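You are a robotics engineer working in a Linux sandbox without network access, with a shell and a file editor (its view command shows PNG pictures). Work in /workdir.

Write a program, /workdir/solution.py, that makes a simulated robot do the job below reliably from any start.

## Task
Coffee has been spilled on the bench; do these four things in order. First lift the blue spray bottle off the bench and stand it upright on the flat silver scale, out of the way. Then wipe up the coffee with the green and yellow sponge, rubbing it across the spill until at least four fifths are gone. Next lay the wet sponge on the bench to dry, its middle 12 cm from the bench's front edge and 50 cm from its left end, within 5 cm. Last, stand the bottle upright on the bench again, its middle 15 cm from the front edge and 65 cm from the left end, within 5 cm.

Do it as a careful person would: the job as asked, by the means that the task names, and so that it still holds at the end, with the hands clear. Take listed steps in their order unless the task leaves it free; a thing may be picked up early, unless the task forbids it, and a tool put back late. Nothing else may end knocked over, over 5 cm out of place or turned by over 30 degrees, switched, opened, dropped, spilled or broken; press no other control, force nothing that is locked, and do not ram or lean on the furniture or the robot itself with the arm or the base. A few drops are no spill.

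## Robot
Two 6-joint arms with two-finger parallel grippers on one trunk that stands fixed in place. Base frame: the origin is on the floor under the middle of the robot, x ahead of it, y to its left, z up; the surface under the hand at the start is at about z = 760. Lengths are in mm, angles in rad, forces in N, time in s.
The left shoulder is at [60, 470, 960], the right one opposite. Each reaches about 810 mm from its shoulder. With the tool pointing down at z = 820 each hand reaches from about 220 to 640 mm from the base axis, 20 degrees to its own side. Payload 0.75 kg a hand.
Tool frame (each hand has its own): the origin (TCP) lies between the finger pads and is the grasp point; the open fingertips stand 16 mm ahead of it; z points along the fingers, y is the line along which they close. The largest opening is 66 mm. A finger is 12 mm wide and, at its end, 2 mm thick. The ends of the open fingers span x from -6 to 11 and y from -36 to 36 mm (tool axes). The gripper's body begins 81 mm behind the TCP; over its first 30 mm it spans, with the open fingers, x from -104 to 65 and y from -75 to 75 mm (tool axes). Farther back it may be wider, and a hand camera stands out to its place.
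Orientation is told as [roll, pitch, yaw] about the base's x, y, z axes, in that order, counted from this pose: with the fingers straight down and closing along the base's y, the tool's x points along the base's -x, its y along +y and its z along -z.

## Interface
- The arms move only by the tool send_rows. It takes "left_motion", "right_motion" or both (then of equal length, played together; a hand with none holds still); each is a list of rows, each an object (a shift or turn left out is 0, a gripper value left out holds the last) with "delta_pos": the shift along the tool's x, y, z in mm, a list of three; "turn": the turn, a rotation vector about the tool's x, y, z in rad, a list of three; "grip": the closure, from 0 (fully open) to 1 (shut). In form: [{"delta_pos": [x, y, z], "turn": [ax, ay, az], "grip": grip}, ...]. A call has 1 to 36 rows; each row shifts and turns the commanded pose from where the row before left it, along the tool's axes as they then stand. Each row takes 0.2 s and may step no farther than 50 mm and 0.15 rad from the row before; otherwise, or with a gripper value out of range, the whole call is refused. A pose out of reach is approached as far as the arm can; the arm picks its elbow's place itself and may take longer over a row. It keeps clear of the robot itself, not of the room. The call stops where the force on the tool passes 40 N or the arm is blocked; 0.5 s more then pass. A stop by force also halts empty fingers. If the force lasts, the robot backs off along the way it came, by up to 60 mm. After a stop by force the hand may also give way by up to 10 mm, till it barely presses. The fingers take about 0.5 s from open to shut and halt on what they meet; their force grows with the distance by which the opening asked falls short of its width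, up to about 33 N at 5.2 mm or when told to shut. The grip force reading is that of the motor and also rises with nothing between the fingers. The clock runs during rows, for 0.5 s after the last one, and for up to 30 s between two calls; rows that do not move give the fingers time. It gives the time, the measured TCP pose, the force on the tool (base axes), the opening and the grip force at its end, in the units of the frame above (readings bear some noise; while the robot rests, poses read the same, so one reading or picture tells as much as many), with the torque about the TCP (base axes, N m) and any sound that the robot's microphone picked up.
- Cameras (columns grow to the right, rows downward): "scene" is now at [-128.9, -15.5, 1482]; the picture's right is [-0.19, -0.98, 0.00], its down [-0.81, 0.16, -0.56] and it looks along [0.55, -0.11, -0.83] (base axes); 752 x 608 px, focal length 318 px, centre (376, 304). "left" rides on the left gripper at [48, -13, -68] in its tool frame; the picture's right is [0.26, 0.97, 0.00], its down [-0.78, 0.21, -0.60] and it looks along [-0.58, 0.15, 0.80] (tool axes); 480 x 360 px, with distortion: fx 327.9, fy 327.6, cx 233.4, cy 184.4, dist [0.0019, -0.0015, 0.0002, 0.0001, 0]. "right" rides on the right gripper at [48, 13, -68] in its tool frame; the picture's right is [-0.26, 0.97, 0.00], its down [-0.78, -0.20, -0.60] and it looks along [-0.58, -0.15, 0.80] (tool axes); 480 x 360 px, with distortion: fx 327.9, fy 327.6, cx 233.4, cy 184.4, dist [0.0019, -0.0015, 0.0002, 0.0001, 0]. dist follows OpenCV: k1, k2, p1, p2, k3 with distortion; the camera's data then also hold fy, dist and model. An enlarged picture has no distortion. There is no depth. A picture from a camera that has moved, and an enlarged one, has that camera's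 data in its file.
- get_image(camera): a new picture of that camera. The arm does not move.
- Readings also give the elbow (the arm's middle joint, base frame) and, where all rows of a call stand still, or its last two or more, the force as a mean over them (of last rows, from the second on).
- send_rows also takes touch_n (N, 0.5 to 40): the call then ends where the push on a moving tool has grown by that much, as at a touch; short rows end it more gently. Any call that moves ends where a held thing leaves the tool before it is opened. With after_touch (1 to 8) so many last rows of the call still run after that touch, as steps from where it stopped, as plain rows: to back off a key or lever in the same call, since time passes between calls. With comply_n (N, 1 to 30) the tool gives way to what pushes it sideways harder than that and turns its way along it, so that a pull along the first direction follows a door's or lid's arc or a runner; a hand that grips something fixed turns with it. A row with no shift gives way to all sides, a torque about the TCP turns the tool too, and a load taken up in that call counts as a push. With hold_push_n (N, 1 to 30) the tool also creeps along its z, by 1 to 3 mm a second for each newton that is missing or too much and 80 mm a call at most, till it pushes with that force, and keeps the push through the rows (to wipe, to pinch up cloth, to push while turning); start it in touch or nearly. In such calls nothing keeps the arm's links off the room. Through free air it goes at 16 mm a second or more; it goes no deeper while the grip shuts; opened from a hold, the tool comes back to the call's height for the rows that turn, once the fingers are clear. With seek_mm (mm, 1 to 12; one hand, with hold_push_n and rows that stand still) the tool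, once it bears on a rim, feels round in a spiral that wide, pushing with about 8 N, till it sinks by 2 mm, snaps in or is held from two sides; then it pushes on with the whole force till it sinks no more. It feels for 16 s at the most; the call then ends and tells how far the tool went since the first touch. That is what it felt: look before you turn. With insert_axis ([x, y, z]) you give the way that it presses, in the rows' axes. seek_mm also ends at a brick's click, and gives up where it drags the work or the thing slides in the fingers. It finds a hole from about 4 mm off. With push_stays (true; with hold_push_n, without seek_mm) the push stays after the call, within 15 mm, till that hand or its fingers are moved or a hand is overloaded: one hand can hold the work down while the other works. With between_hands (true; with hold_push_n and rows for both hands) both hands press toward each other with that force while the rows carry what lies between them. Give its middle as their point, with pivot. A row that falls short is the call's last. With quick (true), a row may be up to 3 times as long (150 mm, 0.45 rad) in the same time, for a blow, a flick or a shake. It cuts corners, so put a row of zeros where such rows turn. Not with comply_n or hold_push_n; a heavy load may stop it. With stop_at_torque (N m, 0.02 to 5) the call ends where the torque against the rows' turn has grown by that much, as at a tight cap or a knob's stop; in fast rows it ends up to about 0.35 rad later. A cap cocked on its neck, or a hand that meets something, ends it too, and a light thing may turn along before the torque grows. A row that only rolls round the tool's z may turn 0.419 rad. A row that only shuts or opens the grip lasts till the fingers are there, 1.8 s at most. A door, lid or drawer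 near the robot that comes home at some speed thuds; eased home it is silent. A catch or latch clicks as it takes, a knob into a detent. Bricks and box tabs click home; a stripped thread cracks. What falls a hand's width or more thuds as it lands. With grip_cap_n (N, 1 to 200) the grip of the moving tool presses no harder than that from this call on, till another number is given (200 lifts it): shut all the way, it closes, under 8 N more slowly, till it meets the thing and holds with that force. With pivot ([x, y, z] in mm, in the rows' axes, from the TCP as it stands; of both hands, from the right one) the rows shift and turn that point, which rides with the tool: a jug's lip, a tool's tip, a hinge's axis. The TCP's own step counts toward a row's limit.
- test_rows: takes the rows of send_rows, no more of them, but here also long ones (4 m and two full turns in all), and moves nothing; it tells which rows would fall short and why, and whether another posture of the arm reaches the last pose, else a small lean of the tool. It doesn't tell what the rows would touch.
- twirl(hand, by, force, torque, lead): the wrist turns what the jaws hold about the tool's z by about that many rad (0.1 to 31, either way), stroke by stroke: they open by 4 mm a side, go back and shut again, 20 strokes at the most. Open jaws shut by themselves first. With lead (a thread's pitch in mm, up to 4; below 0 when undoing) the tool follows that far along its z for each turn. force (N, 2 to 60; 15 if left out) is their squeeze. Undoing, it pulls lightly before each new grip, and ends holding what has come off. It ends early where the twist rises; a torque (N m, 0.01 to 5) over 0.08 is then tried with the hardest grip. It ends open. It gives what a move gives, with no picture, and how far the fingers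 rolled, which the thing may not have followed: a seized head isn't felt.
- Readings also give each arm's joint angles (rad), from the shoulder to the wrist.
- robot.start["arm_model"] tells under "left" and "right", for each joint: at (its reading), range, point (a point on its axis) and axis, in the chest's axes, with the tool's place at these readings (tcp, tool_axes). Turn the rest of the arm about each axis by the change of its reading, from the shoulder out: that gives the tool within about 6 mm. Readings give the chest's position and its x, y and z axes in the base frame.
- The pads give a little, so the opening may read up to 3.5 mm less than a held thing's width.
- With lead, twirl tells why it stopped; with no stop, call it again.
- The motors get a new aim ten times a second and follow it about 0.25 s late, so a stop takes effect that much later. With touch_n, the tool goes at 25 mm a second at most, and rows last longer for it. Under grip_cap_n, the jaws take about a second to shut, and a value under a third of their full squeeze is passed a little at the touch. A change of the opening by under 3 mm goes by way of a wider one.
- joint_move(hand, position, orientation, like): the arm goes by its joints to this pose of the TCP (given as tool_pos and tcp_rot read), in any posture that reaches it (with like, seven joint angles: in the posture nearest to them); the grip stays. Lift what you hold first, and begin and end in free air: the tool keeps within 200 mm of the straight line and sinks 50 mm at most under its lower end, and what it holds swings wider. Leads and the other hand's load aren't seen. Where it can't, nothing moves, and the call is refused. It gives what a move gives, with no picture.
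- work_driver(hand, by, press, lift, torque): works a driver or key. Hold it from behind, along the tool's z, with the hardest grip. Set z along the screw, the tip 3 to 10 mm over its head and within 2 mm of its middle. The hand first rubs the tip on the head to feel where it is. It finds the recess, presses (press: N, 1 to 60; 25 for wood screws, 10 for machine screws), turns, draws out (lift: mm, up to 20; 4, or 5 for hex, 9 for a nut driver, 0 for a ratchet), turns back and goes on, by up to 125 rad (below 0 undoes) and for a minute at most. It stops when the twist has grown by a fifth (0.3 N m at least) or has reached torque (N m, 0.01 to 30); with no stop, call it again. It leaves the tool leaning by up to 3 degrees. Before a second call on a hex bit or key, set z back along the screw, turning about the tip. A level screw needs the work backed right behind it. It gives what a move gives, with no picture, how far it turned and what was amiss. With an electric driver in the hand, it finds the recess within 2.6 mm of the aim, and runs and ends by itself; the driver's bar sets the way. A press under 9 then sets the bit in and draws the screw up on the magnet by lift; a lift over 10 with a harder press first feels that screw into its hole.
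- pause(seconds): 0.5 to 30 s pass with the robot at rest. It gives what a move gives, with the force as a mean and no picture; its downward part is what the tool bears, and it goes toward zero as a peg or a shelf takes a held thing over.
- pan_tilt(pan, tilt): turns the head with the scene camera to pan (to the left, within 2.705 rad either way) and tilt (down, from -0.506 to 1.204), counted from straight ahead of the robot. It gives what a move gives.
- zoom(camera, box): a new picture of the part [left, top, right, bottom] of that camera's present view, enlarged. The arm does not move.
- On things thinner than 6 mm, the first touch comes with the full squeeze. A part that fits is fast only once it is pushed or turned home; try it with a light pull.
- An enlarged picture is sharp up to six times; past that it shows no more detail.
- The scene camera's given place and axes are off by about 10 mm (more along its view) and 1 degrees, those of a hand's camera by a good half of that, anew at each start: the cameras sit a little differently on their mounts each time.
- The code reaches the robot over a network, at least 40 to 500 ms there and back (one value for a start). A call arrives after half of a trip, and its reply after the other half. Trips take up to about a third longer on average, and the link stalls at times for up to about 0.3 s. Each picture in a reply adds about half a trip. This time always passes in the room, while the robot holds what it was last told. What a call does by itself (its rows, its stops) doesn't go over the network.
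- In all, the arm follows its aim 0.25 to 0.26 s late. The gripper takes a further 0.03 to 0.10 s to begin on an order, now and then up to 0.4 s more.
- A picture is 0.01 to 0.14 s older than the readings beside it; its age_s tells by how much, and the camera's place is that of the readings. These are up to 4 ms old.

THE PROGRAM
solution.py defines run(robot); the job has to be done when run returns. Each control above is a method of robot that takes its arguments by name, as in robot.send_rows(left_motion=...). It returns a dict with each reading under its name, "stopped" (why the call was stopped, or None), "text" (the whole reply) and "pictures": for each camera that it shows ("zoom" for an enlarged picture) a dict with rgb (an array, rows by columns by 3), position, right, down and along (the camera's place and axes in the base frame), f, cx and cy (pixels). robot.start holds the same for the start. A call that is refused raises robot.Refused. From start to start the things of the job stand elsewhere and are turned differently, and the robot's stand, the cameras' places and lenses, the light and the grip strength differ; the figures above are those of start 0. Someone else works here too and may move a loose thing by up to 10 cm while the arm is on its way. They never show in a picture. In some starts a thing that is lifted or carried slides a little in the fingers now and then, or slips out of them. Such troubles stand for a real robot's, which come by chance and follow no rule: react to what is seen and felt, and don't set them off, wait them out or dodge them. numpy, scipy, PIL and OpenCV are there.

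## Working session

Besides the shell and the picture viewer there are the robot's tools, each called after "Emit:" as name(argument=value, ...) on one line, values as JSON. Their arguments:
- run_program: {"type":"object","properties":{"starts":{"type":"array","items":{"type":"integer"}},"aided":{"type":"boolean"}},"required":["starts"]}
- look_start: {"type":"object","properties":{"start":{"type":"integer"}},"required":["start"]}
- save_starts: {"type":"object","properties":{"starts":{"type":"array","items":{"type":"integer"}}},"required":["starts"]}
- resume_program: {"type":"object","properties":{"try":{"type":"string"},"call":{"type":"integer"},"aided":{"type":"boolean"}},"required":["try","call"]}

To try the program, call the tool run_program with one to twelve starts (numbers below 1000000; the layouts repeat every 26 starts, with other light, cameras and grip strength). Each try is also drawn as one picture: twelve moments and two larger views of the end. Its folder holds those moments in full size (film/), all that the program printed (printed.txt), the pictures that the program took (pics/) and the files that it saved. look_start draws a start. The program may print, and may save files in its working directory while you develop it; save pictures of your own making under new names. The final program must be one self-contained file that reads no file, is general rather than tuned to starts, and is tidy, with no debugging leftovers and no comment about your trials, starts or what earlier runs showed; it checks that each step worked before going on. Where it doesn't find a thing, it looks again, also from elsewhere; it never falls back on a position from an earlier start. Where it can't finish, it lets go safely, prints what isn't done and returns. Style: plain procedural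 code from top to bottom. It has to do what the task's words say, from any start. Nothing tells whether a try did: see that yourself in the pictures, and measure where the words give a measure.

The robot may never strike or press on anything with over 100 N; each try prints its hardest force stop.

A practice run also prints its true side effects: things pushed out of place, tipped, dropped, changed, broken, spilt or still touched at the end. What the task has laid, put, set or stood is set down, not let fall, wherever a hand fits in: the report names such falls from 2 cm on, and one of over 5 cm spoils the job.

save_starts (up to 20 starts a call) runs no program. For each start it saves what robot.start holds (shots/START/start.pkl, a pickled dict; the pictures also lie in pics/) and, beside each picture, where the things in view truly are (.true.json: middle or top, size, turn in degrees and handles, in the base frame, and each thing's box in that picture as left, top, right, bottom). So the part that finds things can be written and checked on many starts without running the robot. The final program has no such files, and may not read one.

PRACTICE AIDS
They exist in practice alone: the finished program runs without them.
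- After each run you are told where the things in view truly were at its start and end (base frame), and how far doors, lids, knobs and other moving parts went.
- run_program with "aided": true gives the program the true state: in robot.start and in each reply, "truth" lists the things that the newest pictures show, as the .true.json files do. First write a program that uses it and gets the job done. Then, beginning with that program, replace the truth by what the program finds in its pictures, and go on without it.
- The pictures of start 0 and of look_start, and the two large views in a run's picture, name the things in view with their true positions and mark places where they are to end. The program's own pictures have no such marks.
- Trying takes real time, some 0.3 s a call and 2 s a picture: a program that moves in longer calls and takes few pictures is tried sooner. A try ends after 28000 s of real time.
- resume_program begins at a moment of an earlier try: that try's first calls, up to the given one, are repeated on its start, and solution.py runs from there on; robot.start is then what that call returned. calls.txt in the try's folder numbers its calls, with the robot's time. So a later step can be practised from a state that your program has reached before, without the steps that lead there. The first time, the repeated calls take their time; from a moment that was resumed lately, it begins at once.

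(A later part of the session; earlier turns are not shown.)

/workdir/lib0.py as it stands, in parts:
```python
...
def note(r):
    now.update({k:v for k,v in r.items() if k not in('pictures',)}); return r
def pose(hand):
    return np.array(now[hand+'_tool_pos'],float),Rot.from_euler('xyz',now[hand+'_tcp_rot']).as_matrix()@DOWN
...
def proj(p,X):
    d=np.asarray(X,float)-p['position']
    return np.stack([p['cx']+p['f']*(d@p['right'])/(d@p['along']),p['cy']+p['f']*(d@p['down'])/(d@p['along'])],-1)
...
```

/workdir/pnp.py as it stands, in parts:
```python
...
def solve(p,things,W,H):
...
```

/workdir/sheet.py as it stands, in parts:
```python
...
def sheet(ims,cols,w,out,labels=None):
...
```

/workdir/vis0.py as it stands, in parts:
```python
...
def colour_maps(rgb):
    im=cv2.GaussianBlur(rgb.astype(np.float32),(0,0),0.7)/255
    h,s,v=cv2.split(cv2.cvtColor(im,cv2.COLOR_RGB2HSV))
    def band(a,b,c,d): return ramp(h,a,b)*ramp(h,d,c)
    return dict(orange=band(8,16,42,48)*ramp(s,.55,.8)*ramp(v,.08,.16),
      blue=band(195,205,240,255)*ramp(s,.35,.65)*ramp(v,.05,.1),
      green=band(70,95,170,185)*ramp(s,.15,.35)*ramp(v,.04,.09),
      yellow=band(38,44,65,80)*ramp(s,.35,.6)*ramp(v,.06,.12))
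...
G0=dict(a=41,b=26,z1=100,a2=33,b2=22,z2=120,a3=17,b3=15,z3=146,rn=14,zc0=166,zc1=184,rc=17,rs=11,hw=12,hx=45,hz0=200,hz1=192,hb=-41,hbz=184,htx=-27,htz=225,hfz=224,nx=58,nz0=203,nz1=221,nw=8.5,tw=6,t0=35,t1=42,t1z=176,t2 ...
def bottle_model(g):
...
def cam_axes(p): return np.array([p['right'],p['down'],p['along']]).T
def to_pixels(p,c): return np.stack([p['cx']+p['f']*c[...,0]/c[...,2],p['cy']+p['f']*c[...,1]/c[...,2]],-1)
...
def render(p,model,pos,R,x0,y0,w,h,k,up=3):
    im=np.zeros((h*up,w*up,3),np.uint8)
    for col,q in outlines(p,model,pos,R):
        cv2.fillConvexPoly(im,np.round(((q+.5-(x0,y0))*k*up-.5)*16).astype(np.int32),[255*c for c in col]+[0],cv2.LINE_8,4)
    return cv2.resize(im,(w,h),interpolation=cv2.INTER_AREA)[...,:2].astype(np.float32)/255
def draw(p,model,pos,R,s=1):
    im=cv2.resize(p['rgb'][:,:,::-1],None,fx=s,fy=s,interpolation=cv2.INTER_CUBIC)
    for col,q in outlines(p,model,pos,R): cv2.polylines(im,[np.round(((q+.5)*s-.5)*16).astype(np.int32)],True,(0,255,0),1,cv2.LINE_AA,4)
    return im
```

View /workdir/pics/a.png

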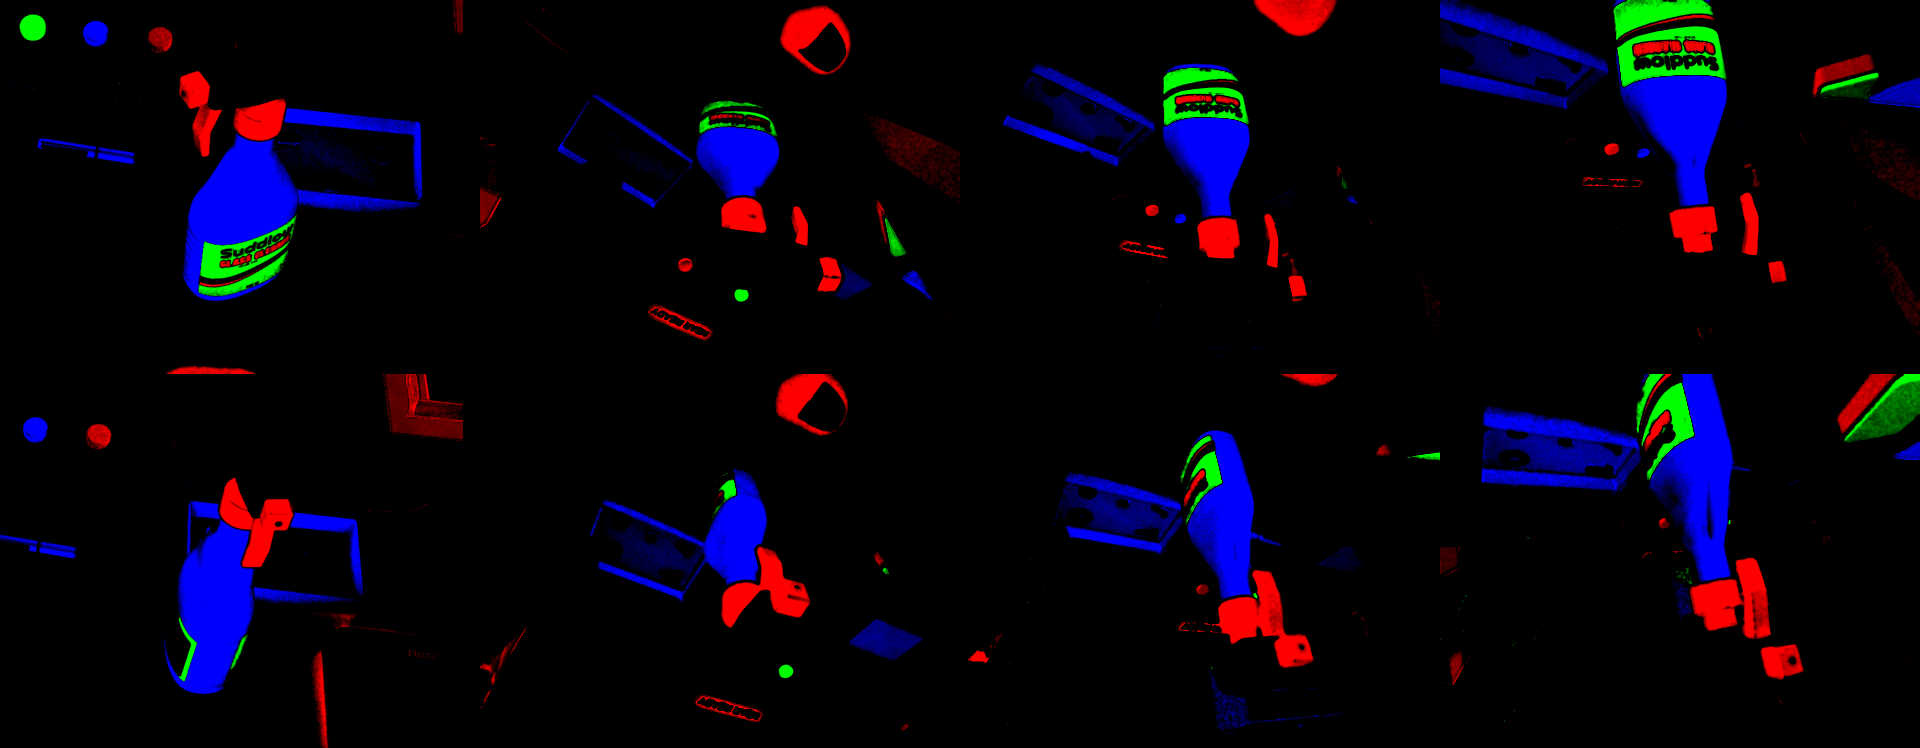

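```bash
cd /workdir; cat > t2.py <<'E'
from vis0 import *; import pickle,time; from sheet import sheet
np.set_printoptions(precision=1,suppress=True,linewidth=150)
data=[]
for s in (5,7):
    O=pickle.load(open(f'runs/005_start{s}/out.pkl','rb'))
    t=[t for t in O[0]['truth'] if t['name']=='glass cleaner bottle'][0]
    for o in O[1:]: data.append((o['pic'],t))
data.append((pickle.load(open('runs/004_start0/out.pkl','rb'))['glass cleaner bottle'],dict(centre=[436,-102,872],yaw=76)))
def place(t,x):
    R=Rot.from_euler('z',t['yaw']+180,degrees=True).as_matrix()
    pos=np.r_[t['centre'][:2],760]-R[:,0]*8.5
    top=pos+[0,0,190]+x[:3]; R=Rot.from_rotvec(x[3:]/100).as_matrix()@R
    return top-R[:,2]*190,R
def gn(res,x,h,it=8,lam=1e-3):
    r=res(x)
    for i in range(it):
        J=np.stack([(res(x+e*h)-res(x-e*h))/(2*h) for e in np.eye(len(x))],1)
        H=J.T@J; d=-np.linalg.solve(H+lam*np.diag(np.diag(H))+1e-6*np.eye(len(x)),J.T@r)
        best=None
        for a in (2,1,.4):
            r2=res(x+a*d)
            if r2@r2<(r@r if best is None else best[1]@best[1]): best=(a,r2)
        if best is None: break
        x=x+best[0]*d; r=best[1]
    return x,r@r
def mk(p,k,sig):
    m=colour_maps(p['rgb']); T=np.dstack([m['orange'],np.clip(m['blue']+m['green'],0,1)])
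    h,w=int(T.shape[0]*k),int(T.shape[1]*k)
    T=cv2.resize(T[:int(h/k),:int(w/k)],(w,h),interpolation=cv2.INTER_AREA)
    W=np.array([1,.5],np.float32)
    return lambda model,pos,R:(cv2.GaussianBlur(render(p,model,pos,R,0,0,w,h,k)-T,(0,0),sig)*W).ravel().astype(float)
def bm(g):
    m=bottle_model(g); m[0]=((0,.8),m[0][1]); return m
g=dict(G0); X=[np.zeros(6) for d in data]
for k,sig in((.125,3),(.25,2),(.5,1)):
    F=[mk(p,k,sig) for p,t in data]
    for i,(p,t) in enumerate(data):
        m=bm(g); X[i],c=gn(lambda x:np.r_[F[i](m,*place(t,x)),x*.02],X[i],1.,12)
keys=[k for k in g if k not in('a','b','hb','htz','nx','hfz','htx')]
for rep in range(5):
    v,c=gn(lambda v:np.concatenate([F[i](bm({**g,**dict(zip(keys,v))}),*place(t,X[i])) for i,(p,t) in enumerate(data)]+[(v-[G0[k] for k in keys])*.5]),np.array([g[k] for k in keys],float),.5,2)
    g.update(zip(keys,v)); m=bm(g)
    for i,(p,t) in enumerate(data): X[i],cc=gn(lambda x:np.r_[F[i](m,*place(t,x)),x*.02],X[i],.5,4)
    print(c)
print({k:round(float(v),1) for k,v in g.items()})
for x in X: print(x[:3],np.degrees(x[3:]/100))
sheet([draw(p,bm(g),*place(t,x),2) for (p,t),x in zip(data,X)],3,660,'pics/a.png')
pickle.dump(g,open('g.pkl','wb'))
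E
time python3 t2.py
```

```text
7424.63667960091
6940.130532451608
6875.075287895132
6866.999603366125
6866.999603366125
{'a': 41.0, 'b': 26.0, 'z1': 86.0, 'a2': 26.2, 'b2': 18.3, 'z2': 115.4, 'a3': 11.0, 'b3': 11.9, 'z3': 142.1, 'rn': 11.7, 'zc0': 164.0, 'zc1': 182.7, 'rc': 16.0, 'rs': 10.1, 'hw': 11.6, 'hx': 45.1, 'hz0': 202.9, 'hz1': 194.3, 'hb': -41.0, 'hbz': 184.0, 'htx': -27.0, 'htz': 225.0, 'hfz': 224.0, 'nx': 58.0, 'nz0': 206.6, 'nz1': 221.0, 'nw': 7.5, 'tw': 6.4, 't0': 35.1, 't1': 43.7, 't1z': 176.5, 't2': 41.7, 't2z': 155.9, 'tt': 3.0}
[ 31.9  -3.6 -23. ] [ 0.4  1.5 -3.4]
[ 2.4 -1.  -1.4] [ 1.9  0.2 -3.9]
[ 8.1  0.7 -2.1] [1.4 2.1 0.2]
[13.3  3.4 -1. ] [1.8 1.7 2.2]
[ 34.7  -6.9 -45.9] [0.6 2.3 1.4]
[ 6.8  2.2 -2.8] [-0.8 -0.2 -2.7]
[1.6 5.9 0.7] [-2.1  1.2 -0.6]
[-10.    2.1   3.1] [-0.1  0.2  0.1]
[ 10.1 -11.2 -12.1] [0.4 0.5 2.5]
real	0m40.670s
user	0m50.483s
sys	0m4.499s
```

View /workdir/pics/a.png

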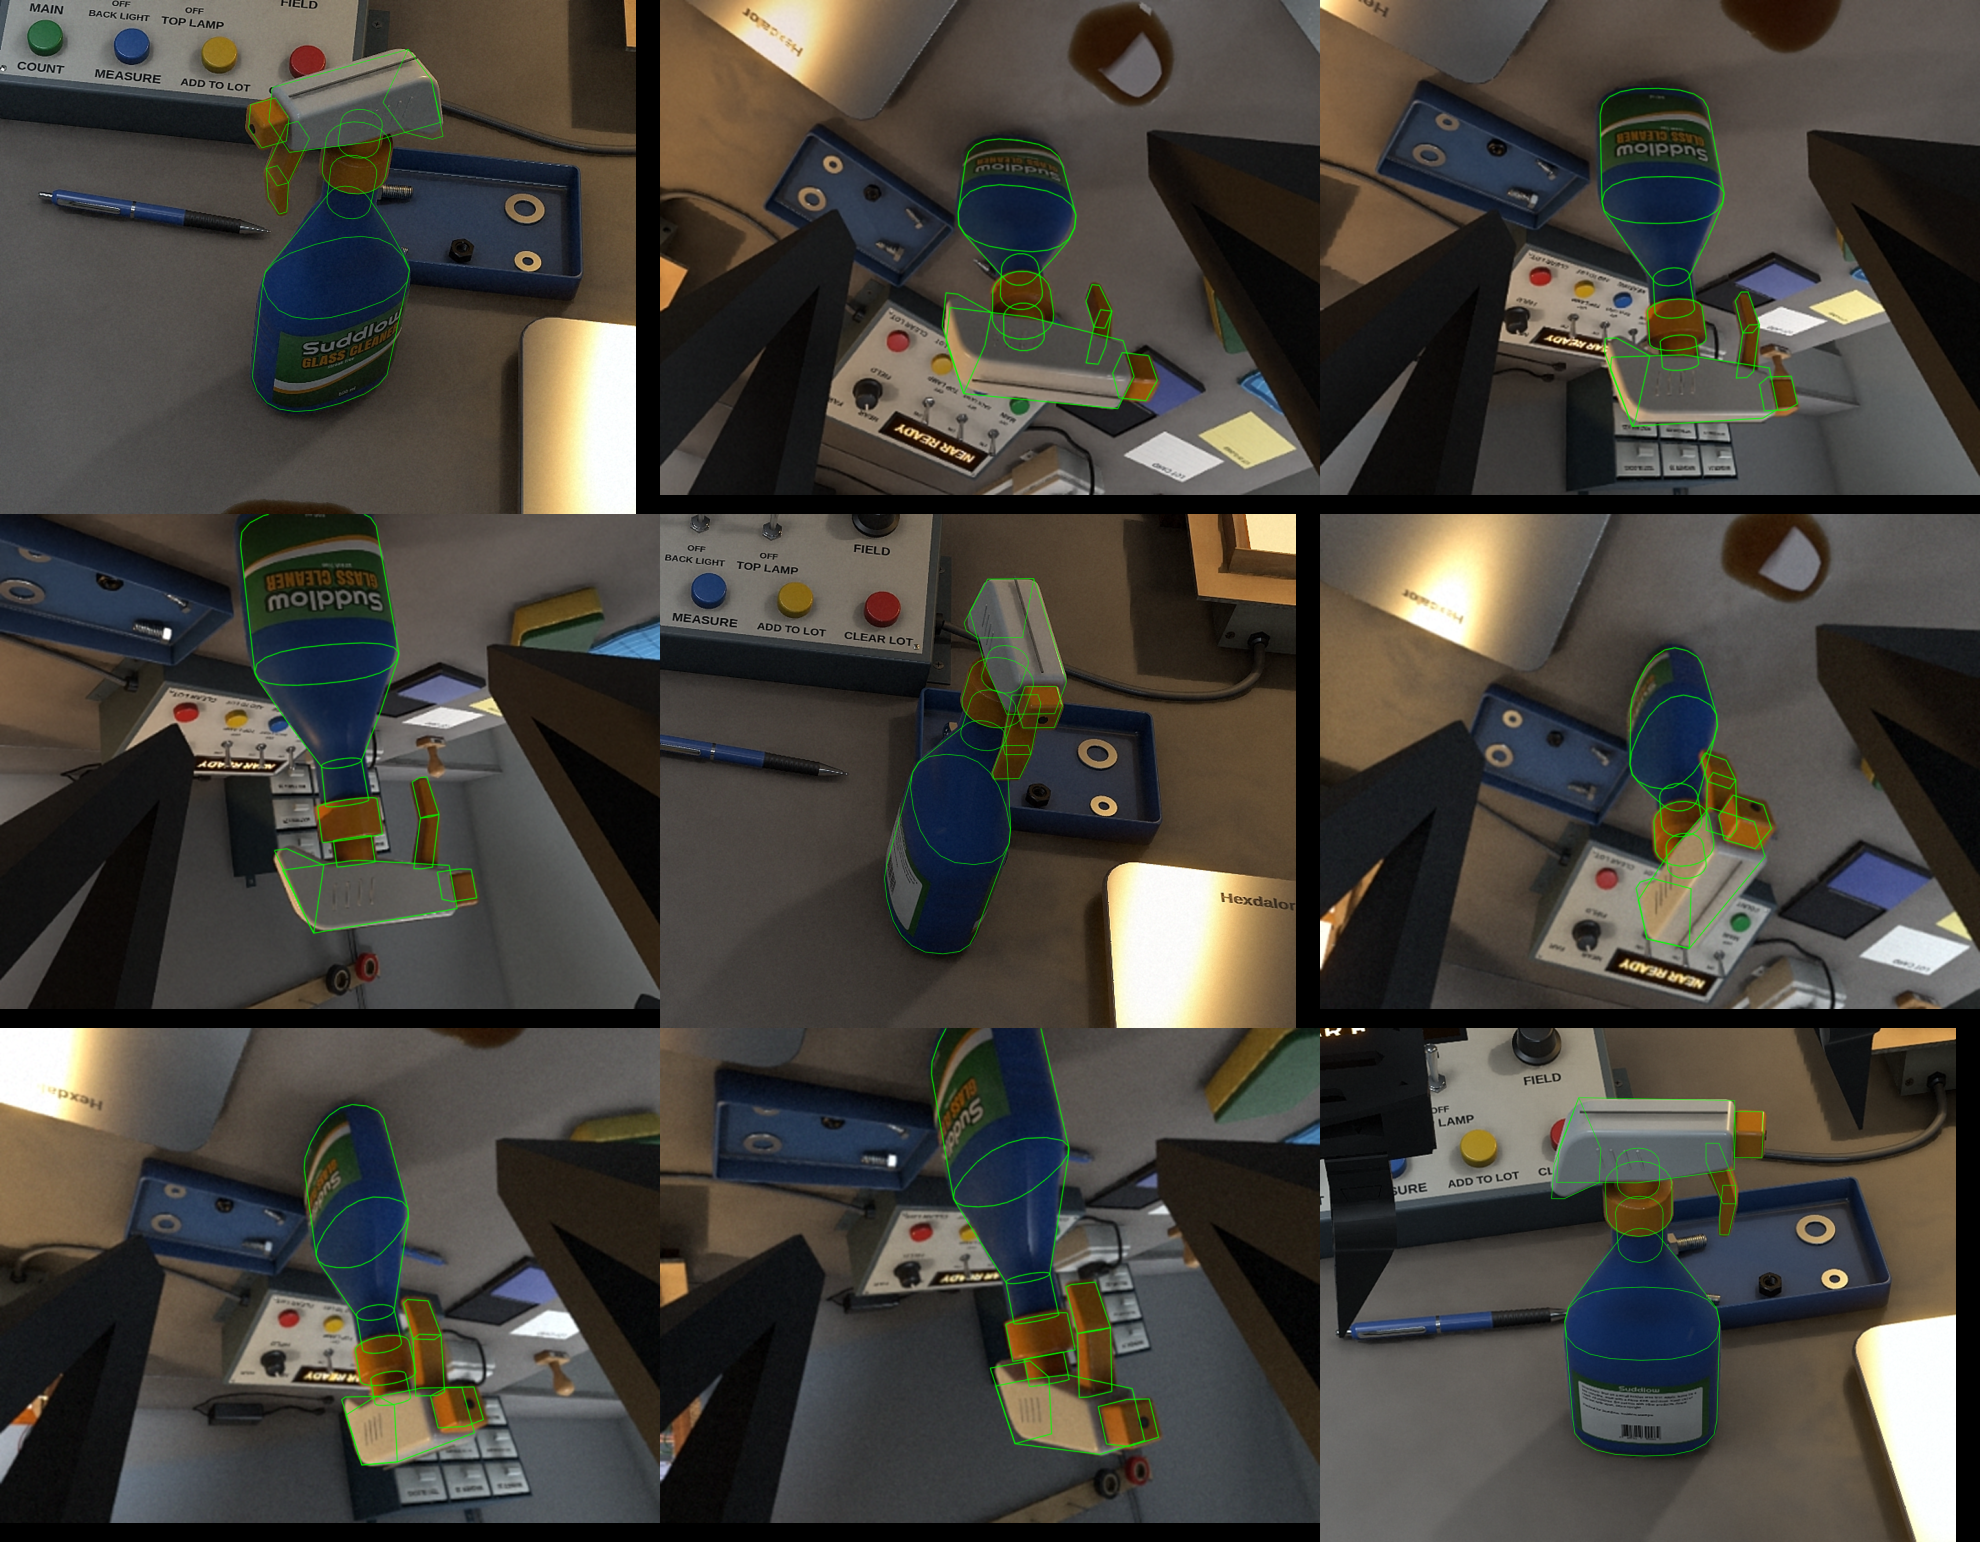

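```bash
cd /workdir; cat > t3.py <<'E'
from vis0 import *; from lib0 import *; import pickle; from sheet import sheet
ims=[]
for s,c in((2,'left'),(9,'left'),(13,'right'),(20,'left')):
    d=pickle.load(open(f'shots/{s}/start.pkl','rb')); note(d); p=d['pictures'][c]
    P,R=pose(c)
    print((p['position']-P)@R,np.round(R.T@cam_axes(p),3).T.tolist())
    im=(255*(p['rgb'][:,:,::-1]/255.)**.6).astype(np.uint8); im=cv2.resize(im,None,fx=2,fy=2,interpolation=cv2.INTER_CUBIC)
    for x in(-6,6):
        for y in(-33,33):
            u=proj(p,P+R@[x,y,16]); cv2.circle(im,(int(u[0]*2),int(u[1]*2)),3,(0,0,255),-1)
    ims.append(im)
cv2.imwrite('pics/a.png',np.vstack([np.hstack(ims[:2]),np.hstack(ims[2:])]))
E
python3 t3.py
```

```text
[ 47.3 -12.3 -68.3] [[0.256, 0.967, 0.002], [-0.776, 0.207, -0.596], [-0.576, 0.152, 0.803]]
[ 47.8 -12.4 -68.3] [[0.257, 0.967, -0.001], [-0.777, 0.205, -0.596], [-0.576, 0.154, 0.803]]
[ 48.2  12.  -68.4] [[-0.255, 0.967, 0.0], [-0.778, -0.205, -0.594], [-0.574, -0.152, 0.804]]
[ 47.6 -12.4 -68.7] [[0.255, 0.967, -0.001], [-0.776, 0.204, -0.596], [-0.576, 0.153, 0.803]]
```

View /workdir/pics/a.png

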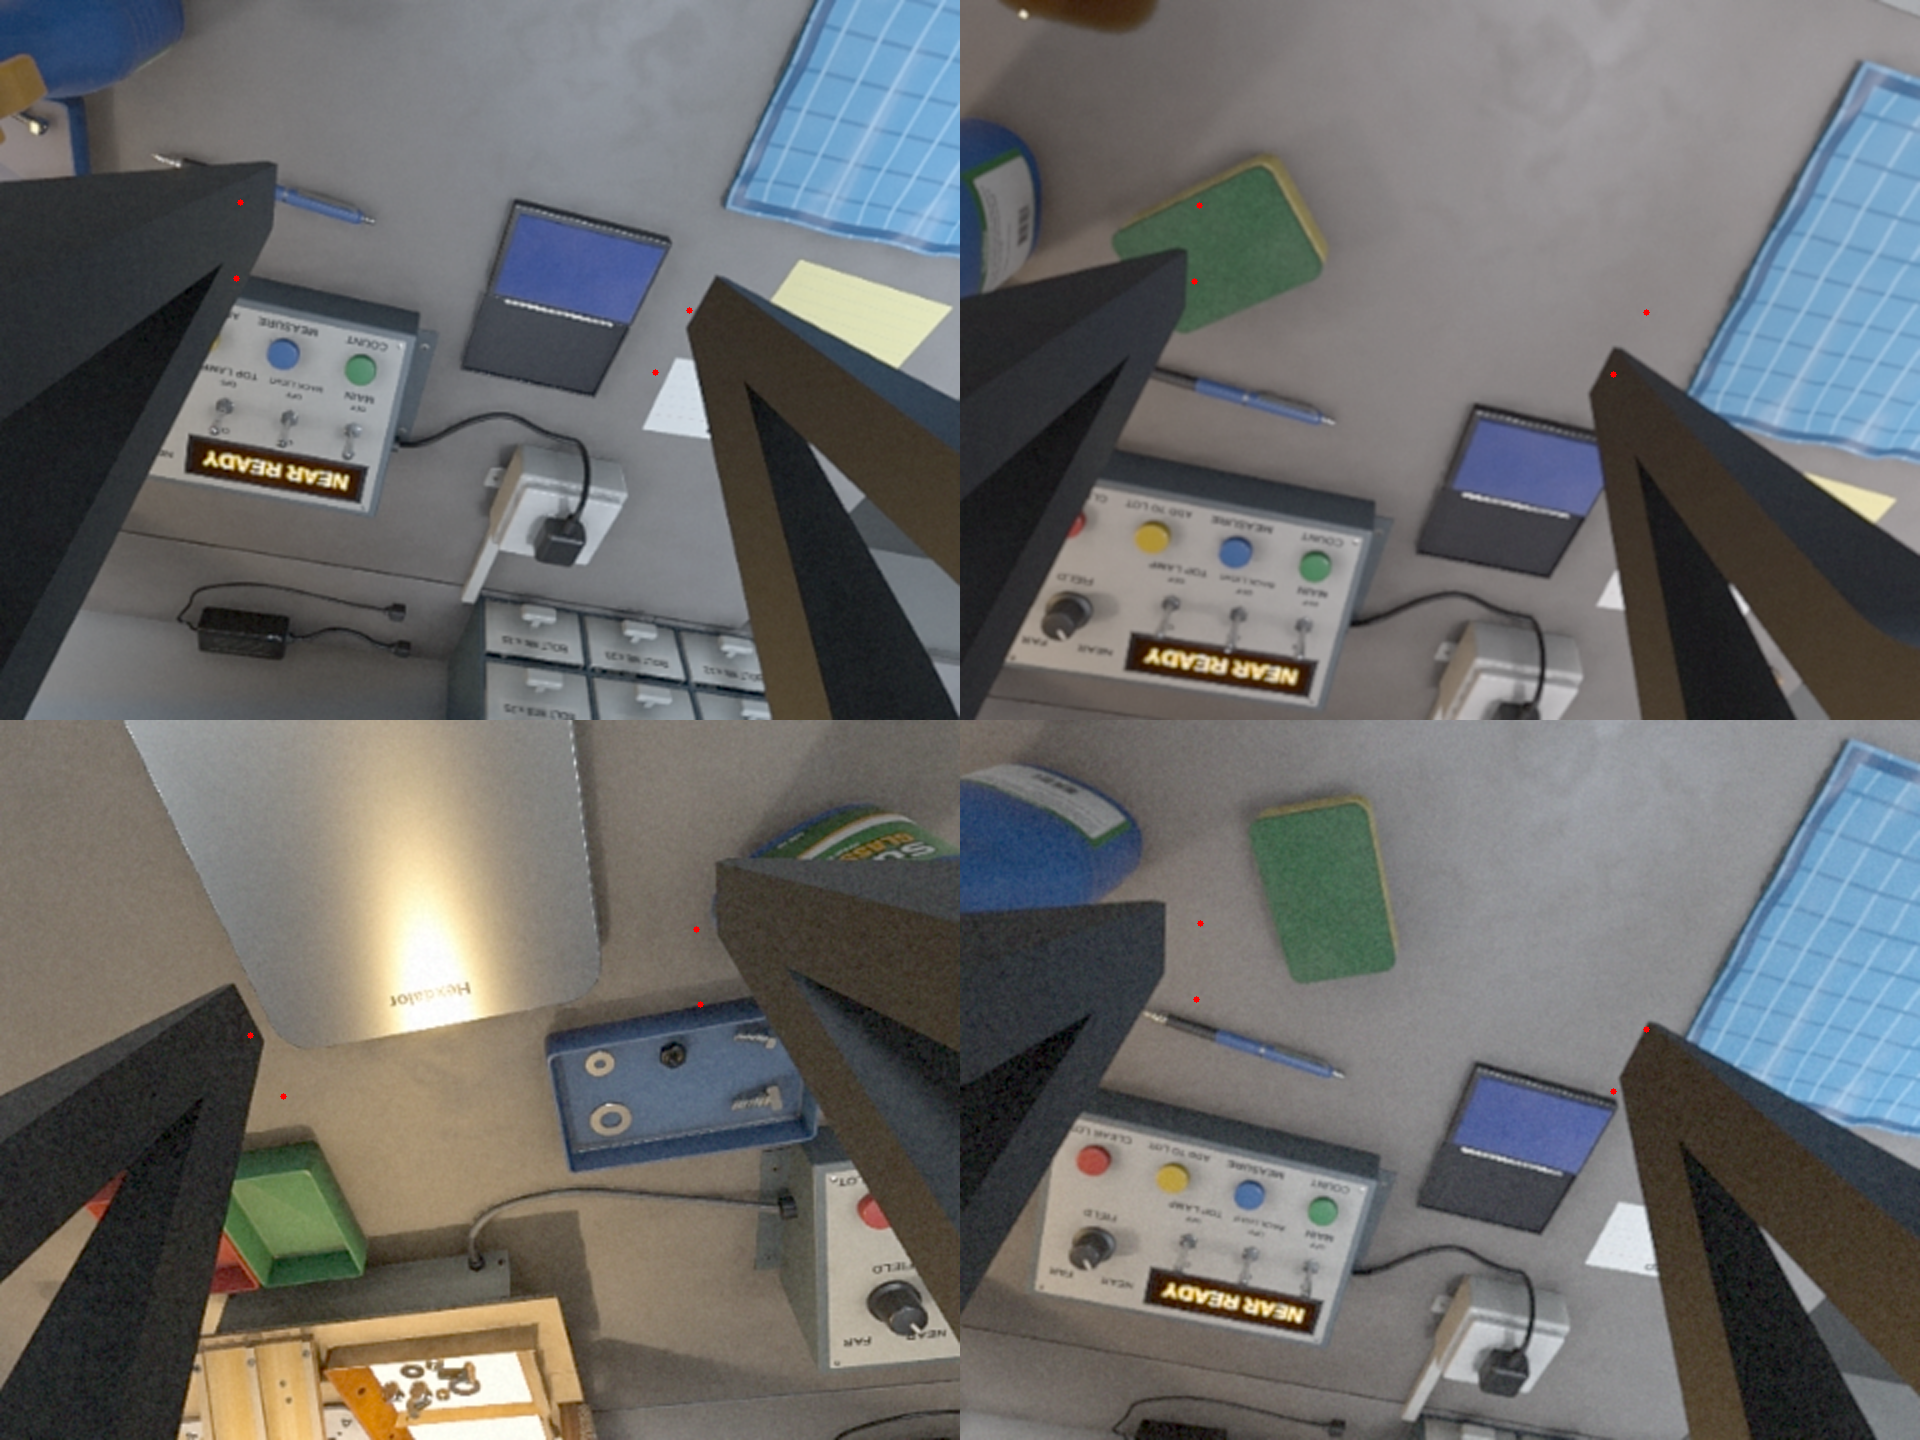

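```bash
cd /workdir; cat > t4.py <<'E'
from vis0 import *; from lib0 import *; import pickle,itertools; from sheet import sheet
from scipy.optimize import minimize
from scipy.ndimage import map_coordinates
def outline(g):
    xp,xm,sm,ox,oy=g
    return np.array([[xp+ox,36+oy,-14],[xp,36,16],[xp,34,16],[xm,34,16],[xm-sm,34,-14]],float)
def samples(g):
    o=outline(g); P=[];Q=[]
    for side in(1,-1):
        for a,b,n in((0,1,14),(2,3,14),(3,4,14)):
            t=np.linspace(.1,.9,n)[:,None]; A,B=o[a]*[1,side,1],o[b]*[1,side,1]
            if side<0: A,B=B,A
            P.append(A+(B-A)*t); Q.append(A+(B-A)*(t+.01))
    return np.vstack(P),np.vstack(Q)
def score(p,L,pos,A,PQ,d):
    u,v=[to_pixels(p,(X-pos)@A) for X in PQ]
    t=v-u; n=np.stack([t[...,1],-t[...,0]],-1)/np.linalg.norm(t,axis=-1,keepdims=True)
    a=map_coordinates(L,np.moveaxis((u-n*d)[...,::-1],-1,0),order=1,mode='nearest'); b=map_coordinates(L,np.moveaxis((u+n*d)[...,::-1],-1,0),order=1,mode='nearest')
    return np.tanh((a-b)/4).mean(-1)
D=[]
for s in range(26):
    d=pickle.load(open(f'shots/{s}/start.pkl','rb')); note(d)
    for c in('left','right'):
        p=d['pictures'][c]; P,R=pose(c)
        L=cv2.GaussianBlur(np.sqrt(p['rgb'].max(2).astype(np.float32)),(0,0),1)
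        D.append((p,L,(p['position']-P)@R,R.T@cam_axes(p)))
g=np.array([5,-5,12,6,11.])
grid=np.array(list(itertools.product(np.arange(-16,17,1.),np.arange(-16,17,1.),np.arange(-15,16,2.5))))
X=[None]*len(D)
for rep in range(3):
    PQ=samples(g)
    for i,(p,L,pos,A) in enumerate(D):
        if rep<2:
            sc=score(p,L,(pos+grid@A.T)[:,None],A,PQ,3); X[i]=grid[sc.argmax()]@A.T
        X[i]=minimize(lambda x:-score(p,L,pos+x,A,PQ,1.5),X[i],method='Nelder-Mead',options=dict(initial_simplex=X[i]+np.r_[np.zeros((1,3)),np.eye(3)],xatol=.02,fatol=1e-4)).x
    f=lambda g:-np.mean([score(p,L,pos+x,A,samples(g),2) for (p,L,pos,A),x in zip(D,X)])
    o=minimize(f,g,method='Powell',options=dict(xtol=.02,ftol=1e-3)); g=o.x; print(g,o.fun,np.mean(X,0),np.std(X,0))
PQ=samples(g); S=np.array([score(p,L,pos+x,A,PQ,1.5) for (p,L,pos,A),x in zip(D,X)]); print(np.round(S,2).tolist())
print(np.mean(X[::2],0),np.mean(X[1::2],0),np.abs(X).max(0))
ims=[]
for i in list(np.argsort(S)[:4])+[0,5]:
    p,L,pos,A=D[i]; im=cv2.resize((255*(p['rgb'][:,:,::-1]/255.)**.6).astype(np.uint8),None,fx=2,fy=2)
    for u in to_pixels(p,(PQ[0]-pos-X[i])@A): cv2.circle(im,(int(u[0]*2+1),int(u[1]*2+1)),2,(0,0,255),-1)
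    ims.append(im)
sheet(ims,3,600,'pics/a.png')
E
time python3 t4.py
```

```text
[ 4.6 -5.4  6.2  6.7 11.1] -0.6149237 [-2.1  1.2 -2.4] [4.9 4.  4.9]
[ 4.6 -5.2  6.1  6.7 11. ] -0.63378626 [-2.3  1.  -2. ] [5.  3.7 4.9]
[ 4.6 -5.2  6.   6.7 11. ] -0.63436806 [-2.3  1.  -2.1] [5.  3.7 4.9]
[0.6000000238418579, 0.6000000238418579, 0.7099999785423279, 0.5199999809265137, 0.6200000047683716, 0.5099999904632568, 0.5899999737739563, 0.5299999713897705, 0.6499999761581421, 0.4099999964237213, 0.5, 0.5199999809265137, 0.6299999952316284, 0.5899999737739563, 0.6100000143051147, 0.4399999976158142, 0.5799999833106995, 0.49000000953674316, 0.5899999737739563, 0.5299999713897705, 0.5699999928474426, 0.4699999988079071, 0.7599999904632568, 0.5299999713897705, 0.6800000071525574, 0.6399999856948853, 0.6700000166893005, 0.47999998927116394, 0.44999998807907104, 0.41999998688697815, 0.6499999761581421, 0.5899999737739563, 0.6700000166893005, 0.5199999809265137, 0.6000000238418579, 0.5699999928474426, 0.5699999928474426, 0.49000000953674316, 0.6800000071525574, 0.6100000143051147, 0.6399999856948853, 0.5199999809265137, 0.6000000238418579, 0.5400000214576721, 0.550000011920929, 0.5699999928474426, 0.6399999856948853, 0.3700000047683716, 0.6000000238418579, 0.5199999809265137, 0.5699999928474426, 0.5199999809265137]
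[-2.1  1.1 -1.5] [-2.4  0.9 -2.6] [15.2  8.1 12.4]
real	0m36.556s
user	0m33.594s
sys	0m2.089s
```

View /workdir/pics/a.png

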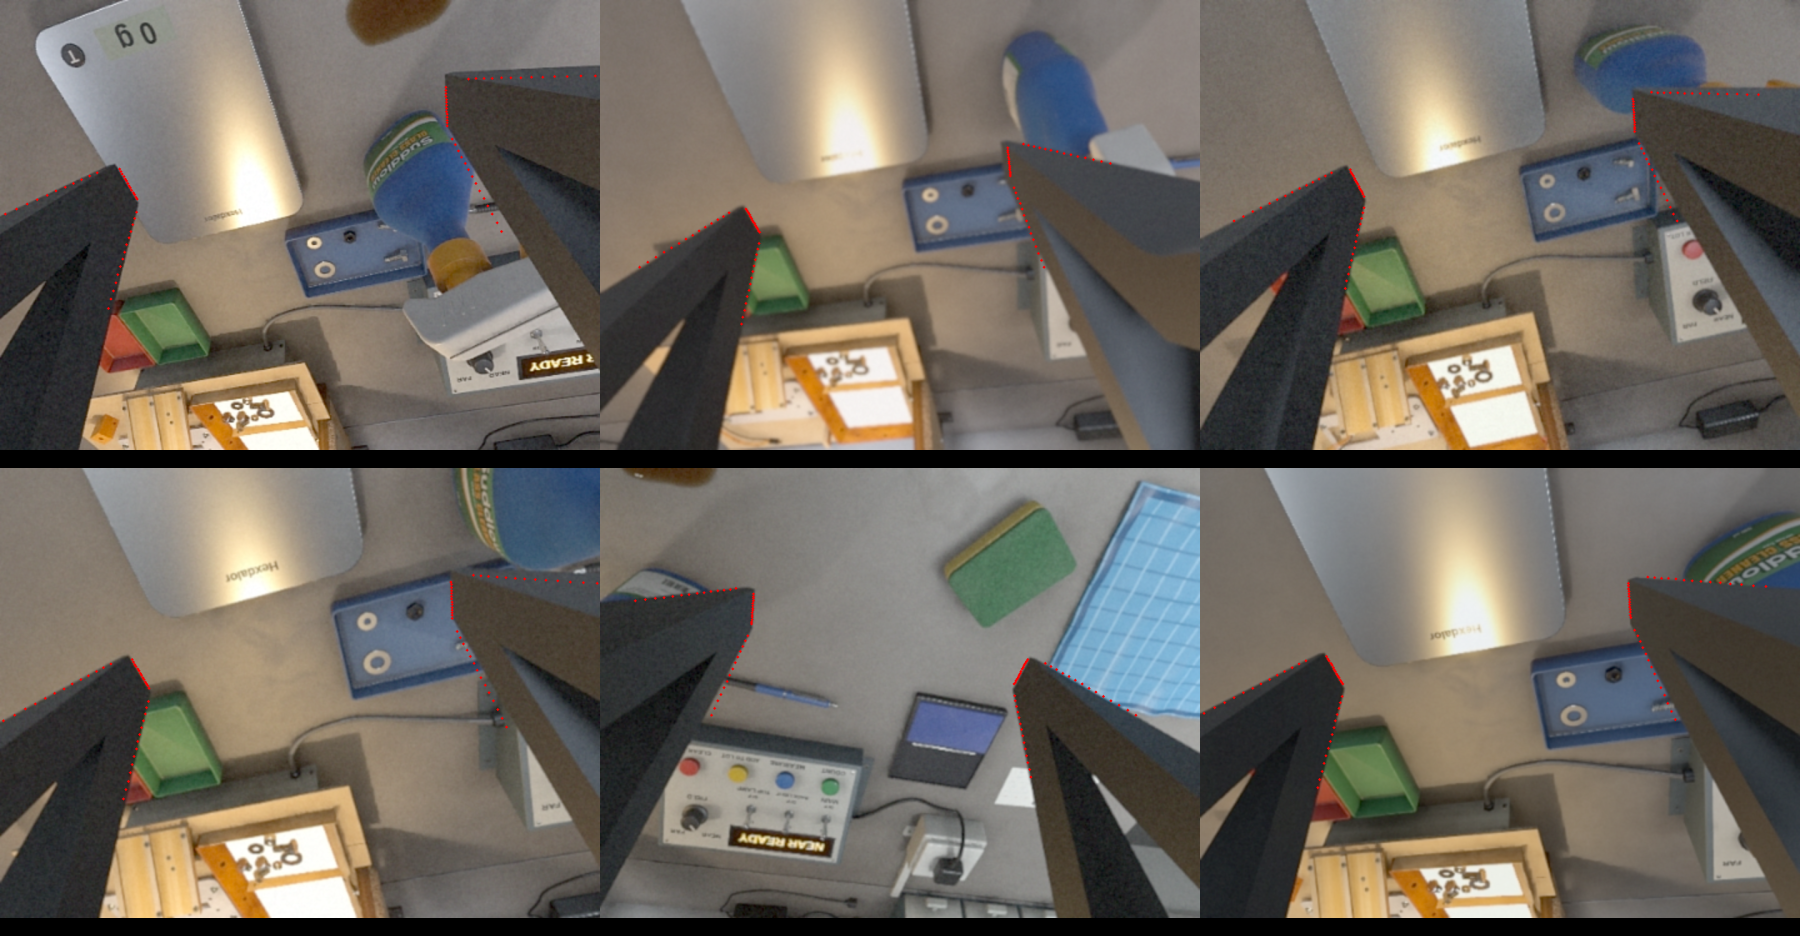

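```bash
cd /workdir; python3 - <<'E'
s=open('t4.py').read()
s=s.replace('''def outline(g):
    xp,xm,sm,ox,oy=g
    return np.array([[xp+ox,36+oy,-14],[xp,36,16],[xp,34,16],[xm,34,16],[xm-sm,34,-14]],float)''','''def outline(g,side):
    xp,xm,sm,ox,oy,iy,xq=g[:7] if side>0 else g[7:]
    return np.array([[xp+ox,36+oy,-14],[xq,36,16],[xp,34,16],[xm,34,16],[xm-sm,34+iy,-14]],float)''')
s=s.replace("o=outline(g); P=[];Q=[]\n    for side in(1,-1):","P=[];Q=[]\n    for side in(1,-1):\n        o=outline(g,side)")
s=s.replace("g=np.array([5,-5,12,6,11.])","g=np.array([7,-3,6,7,11.,1,7]*2)")
s=s.replace("f=lambda g:-np.mean([score(p,L,pos+x,A,samples(g),2) for (p,L,pos,A),x in zip(D,X)])","f=lambda g:(lambda PQ:-np.mean([score(p,L,pos+x,A,PQ,2) for (p,L,pos,A),x in zip(D,X)]))(samples(g))+1e-4*((g[:7]-g[7:])**2).sum()")
s=s.replace("range(3)","range(5)").replace("print(np.round(S,2).tolist())","print(np.sort(S)[::6]*100)")
open('t4.py','w').write(s)
E
time python3 t4.py
```

```text
[ 7.  -2.8  9.   7.  11.   2.1  7.2  6.7 -2.6  9.4  7.4 10.4  2.1  7.2] -0.6567108195791115 [ 0.5  1.  -2.3] [5.1 3.7 5.1]
[ 7.1 -2.8  9.   7.  11.   2.1  7.2  6.7 -2.7  9.4  7.4 10.4  2.1  7.2] -0.6605997106053417 [ 0.5  1.  -2.2] [5.1 3.7 5.1]
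[ 7.1 -2.9  9.   7.  11.1  2.1  7.3  6.8 -2.7  9.3  7.4 10.4  2.1  7.2] -0.6607510441992107 [ 0.5  1.  -2.1] [5.1 3.7 5.1]
[ 7.1 -2.9  9.1  7.  11.1  2.1  7.3  6.8 -2.8  9.3  7.4 10.5  2.2  7.3] -0.6609223044923892 [ 0.5  1.  -2.1] [5.1 3.7 5.1]
[ 7.1 -2.9  9.1  6.9 11.1  2.2  7.3  6.8 -2.8  9.3  7.4 10.5  2.2  7.3] -0.6609919874290949 [ 0.5  1.  -2.1] [5.1 3.8 5.1]
[42.5 51.2 54.4 55.8 60.1 61.8 64.2 67.4 70.9]
[ 0.7  1.  -1.5] [ 0.3  1.  -2.7] [12.6  8.  12.4]
real	0m35.503s
user	0m33.342s
sys	0m1.973s
```

View /workdir/pics/a.png

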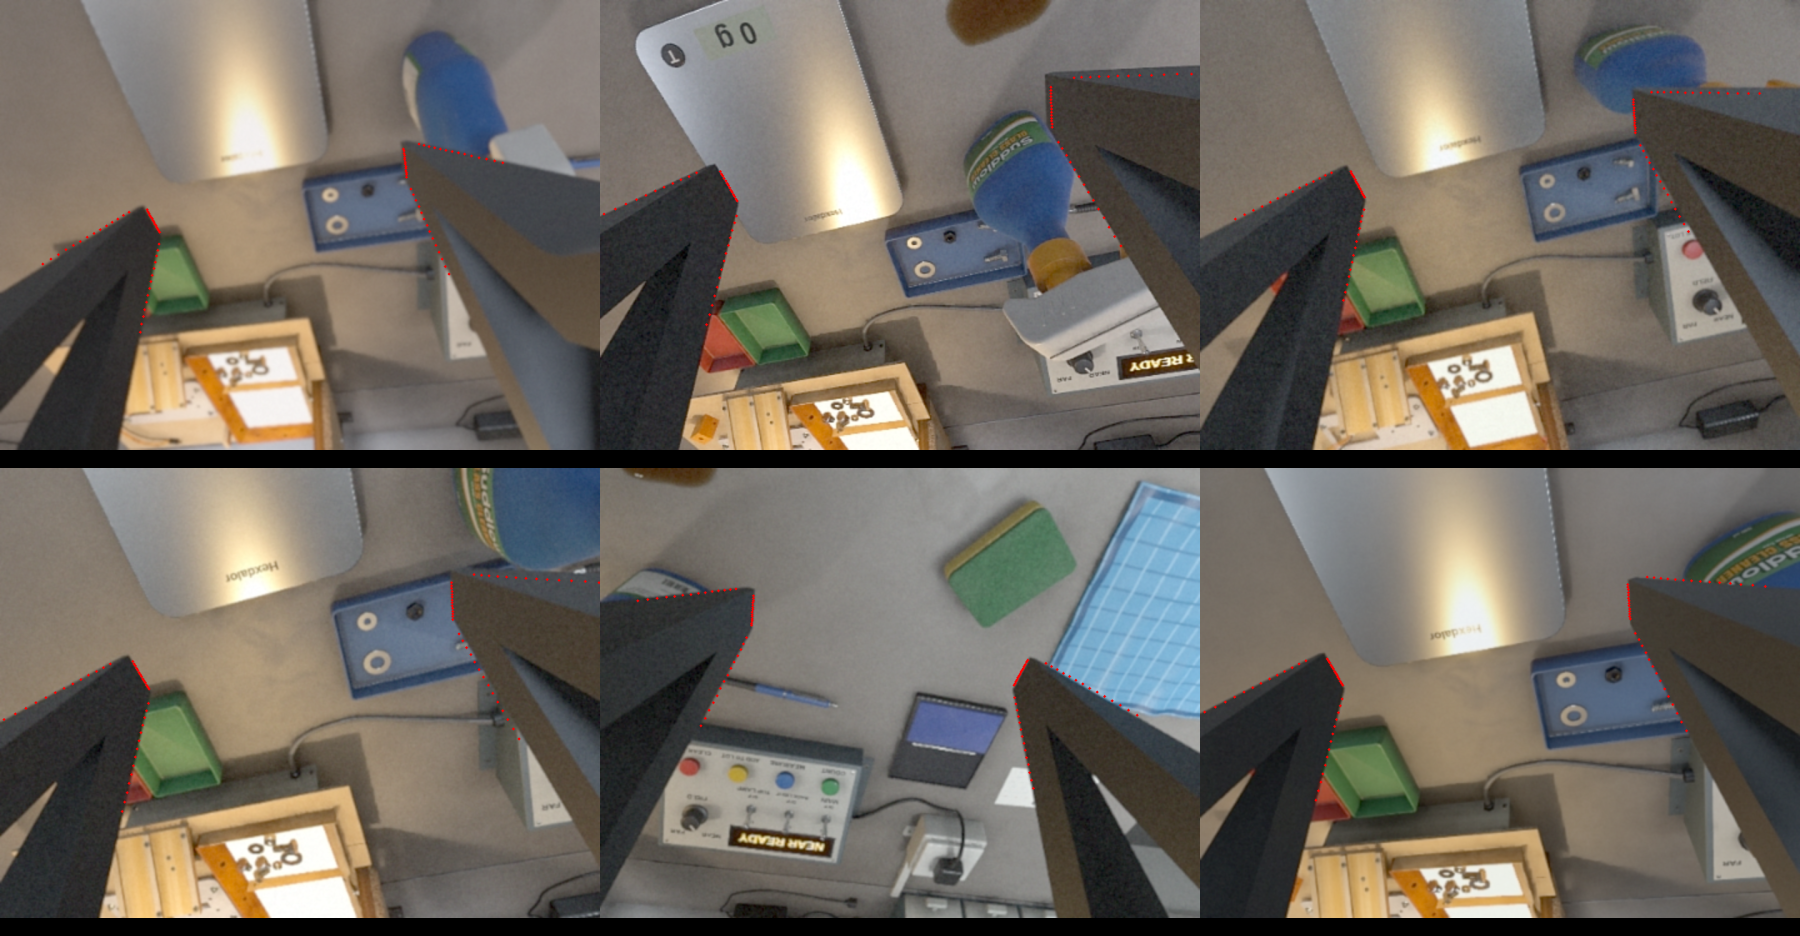

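```bash
cd /workdir; cat > t5.py <<'E'
from vis0 import *; from lib0 import *; import pickle
def plan(p,z,x0,x1,y0,y1,res):
    X,Y=np.meshgrid(np.arange(x1,x0,-res),np.arange(y1,y0,-res),indexing='ij')
    u=proj(p,np.dstack([X,Y,np.full(X.shape,z)])).astype(np.float32)
    return cv2.remap(p['rgb'],u[...,0],u[...,1],cv2.INTER_LINEAR)
ps=[pickle.load(open(f'runs/005_start{s}/out.pkl','rb'))[0]['pic'] for s in(5,7)]+[pickle.load(open(f'shots/{s}/start.pkl','rb'))['pictures']['scene'] for s in(2,10,13,15,18,24)]
ims=[(255*(plan(p,760,80,720,-600,1000,2)[:,:,::-1]/255.)**.7).astype(np.uint8) for p in ps]
cv2.imwrite('pics/a.png',np.vstack([np.hstack(ims[i:i+2]) for i in range(0,8,2)]))
E
python3 t5.py
```

```text
(no output)
```

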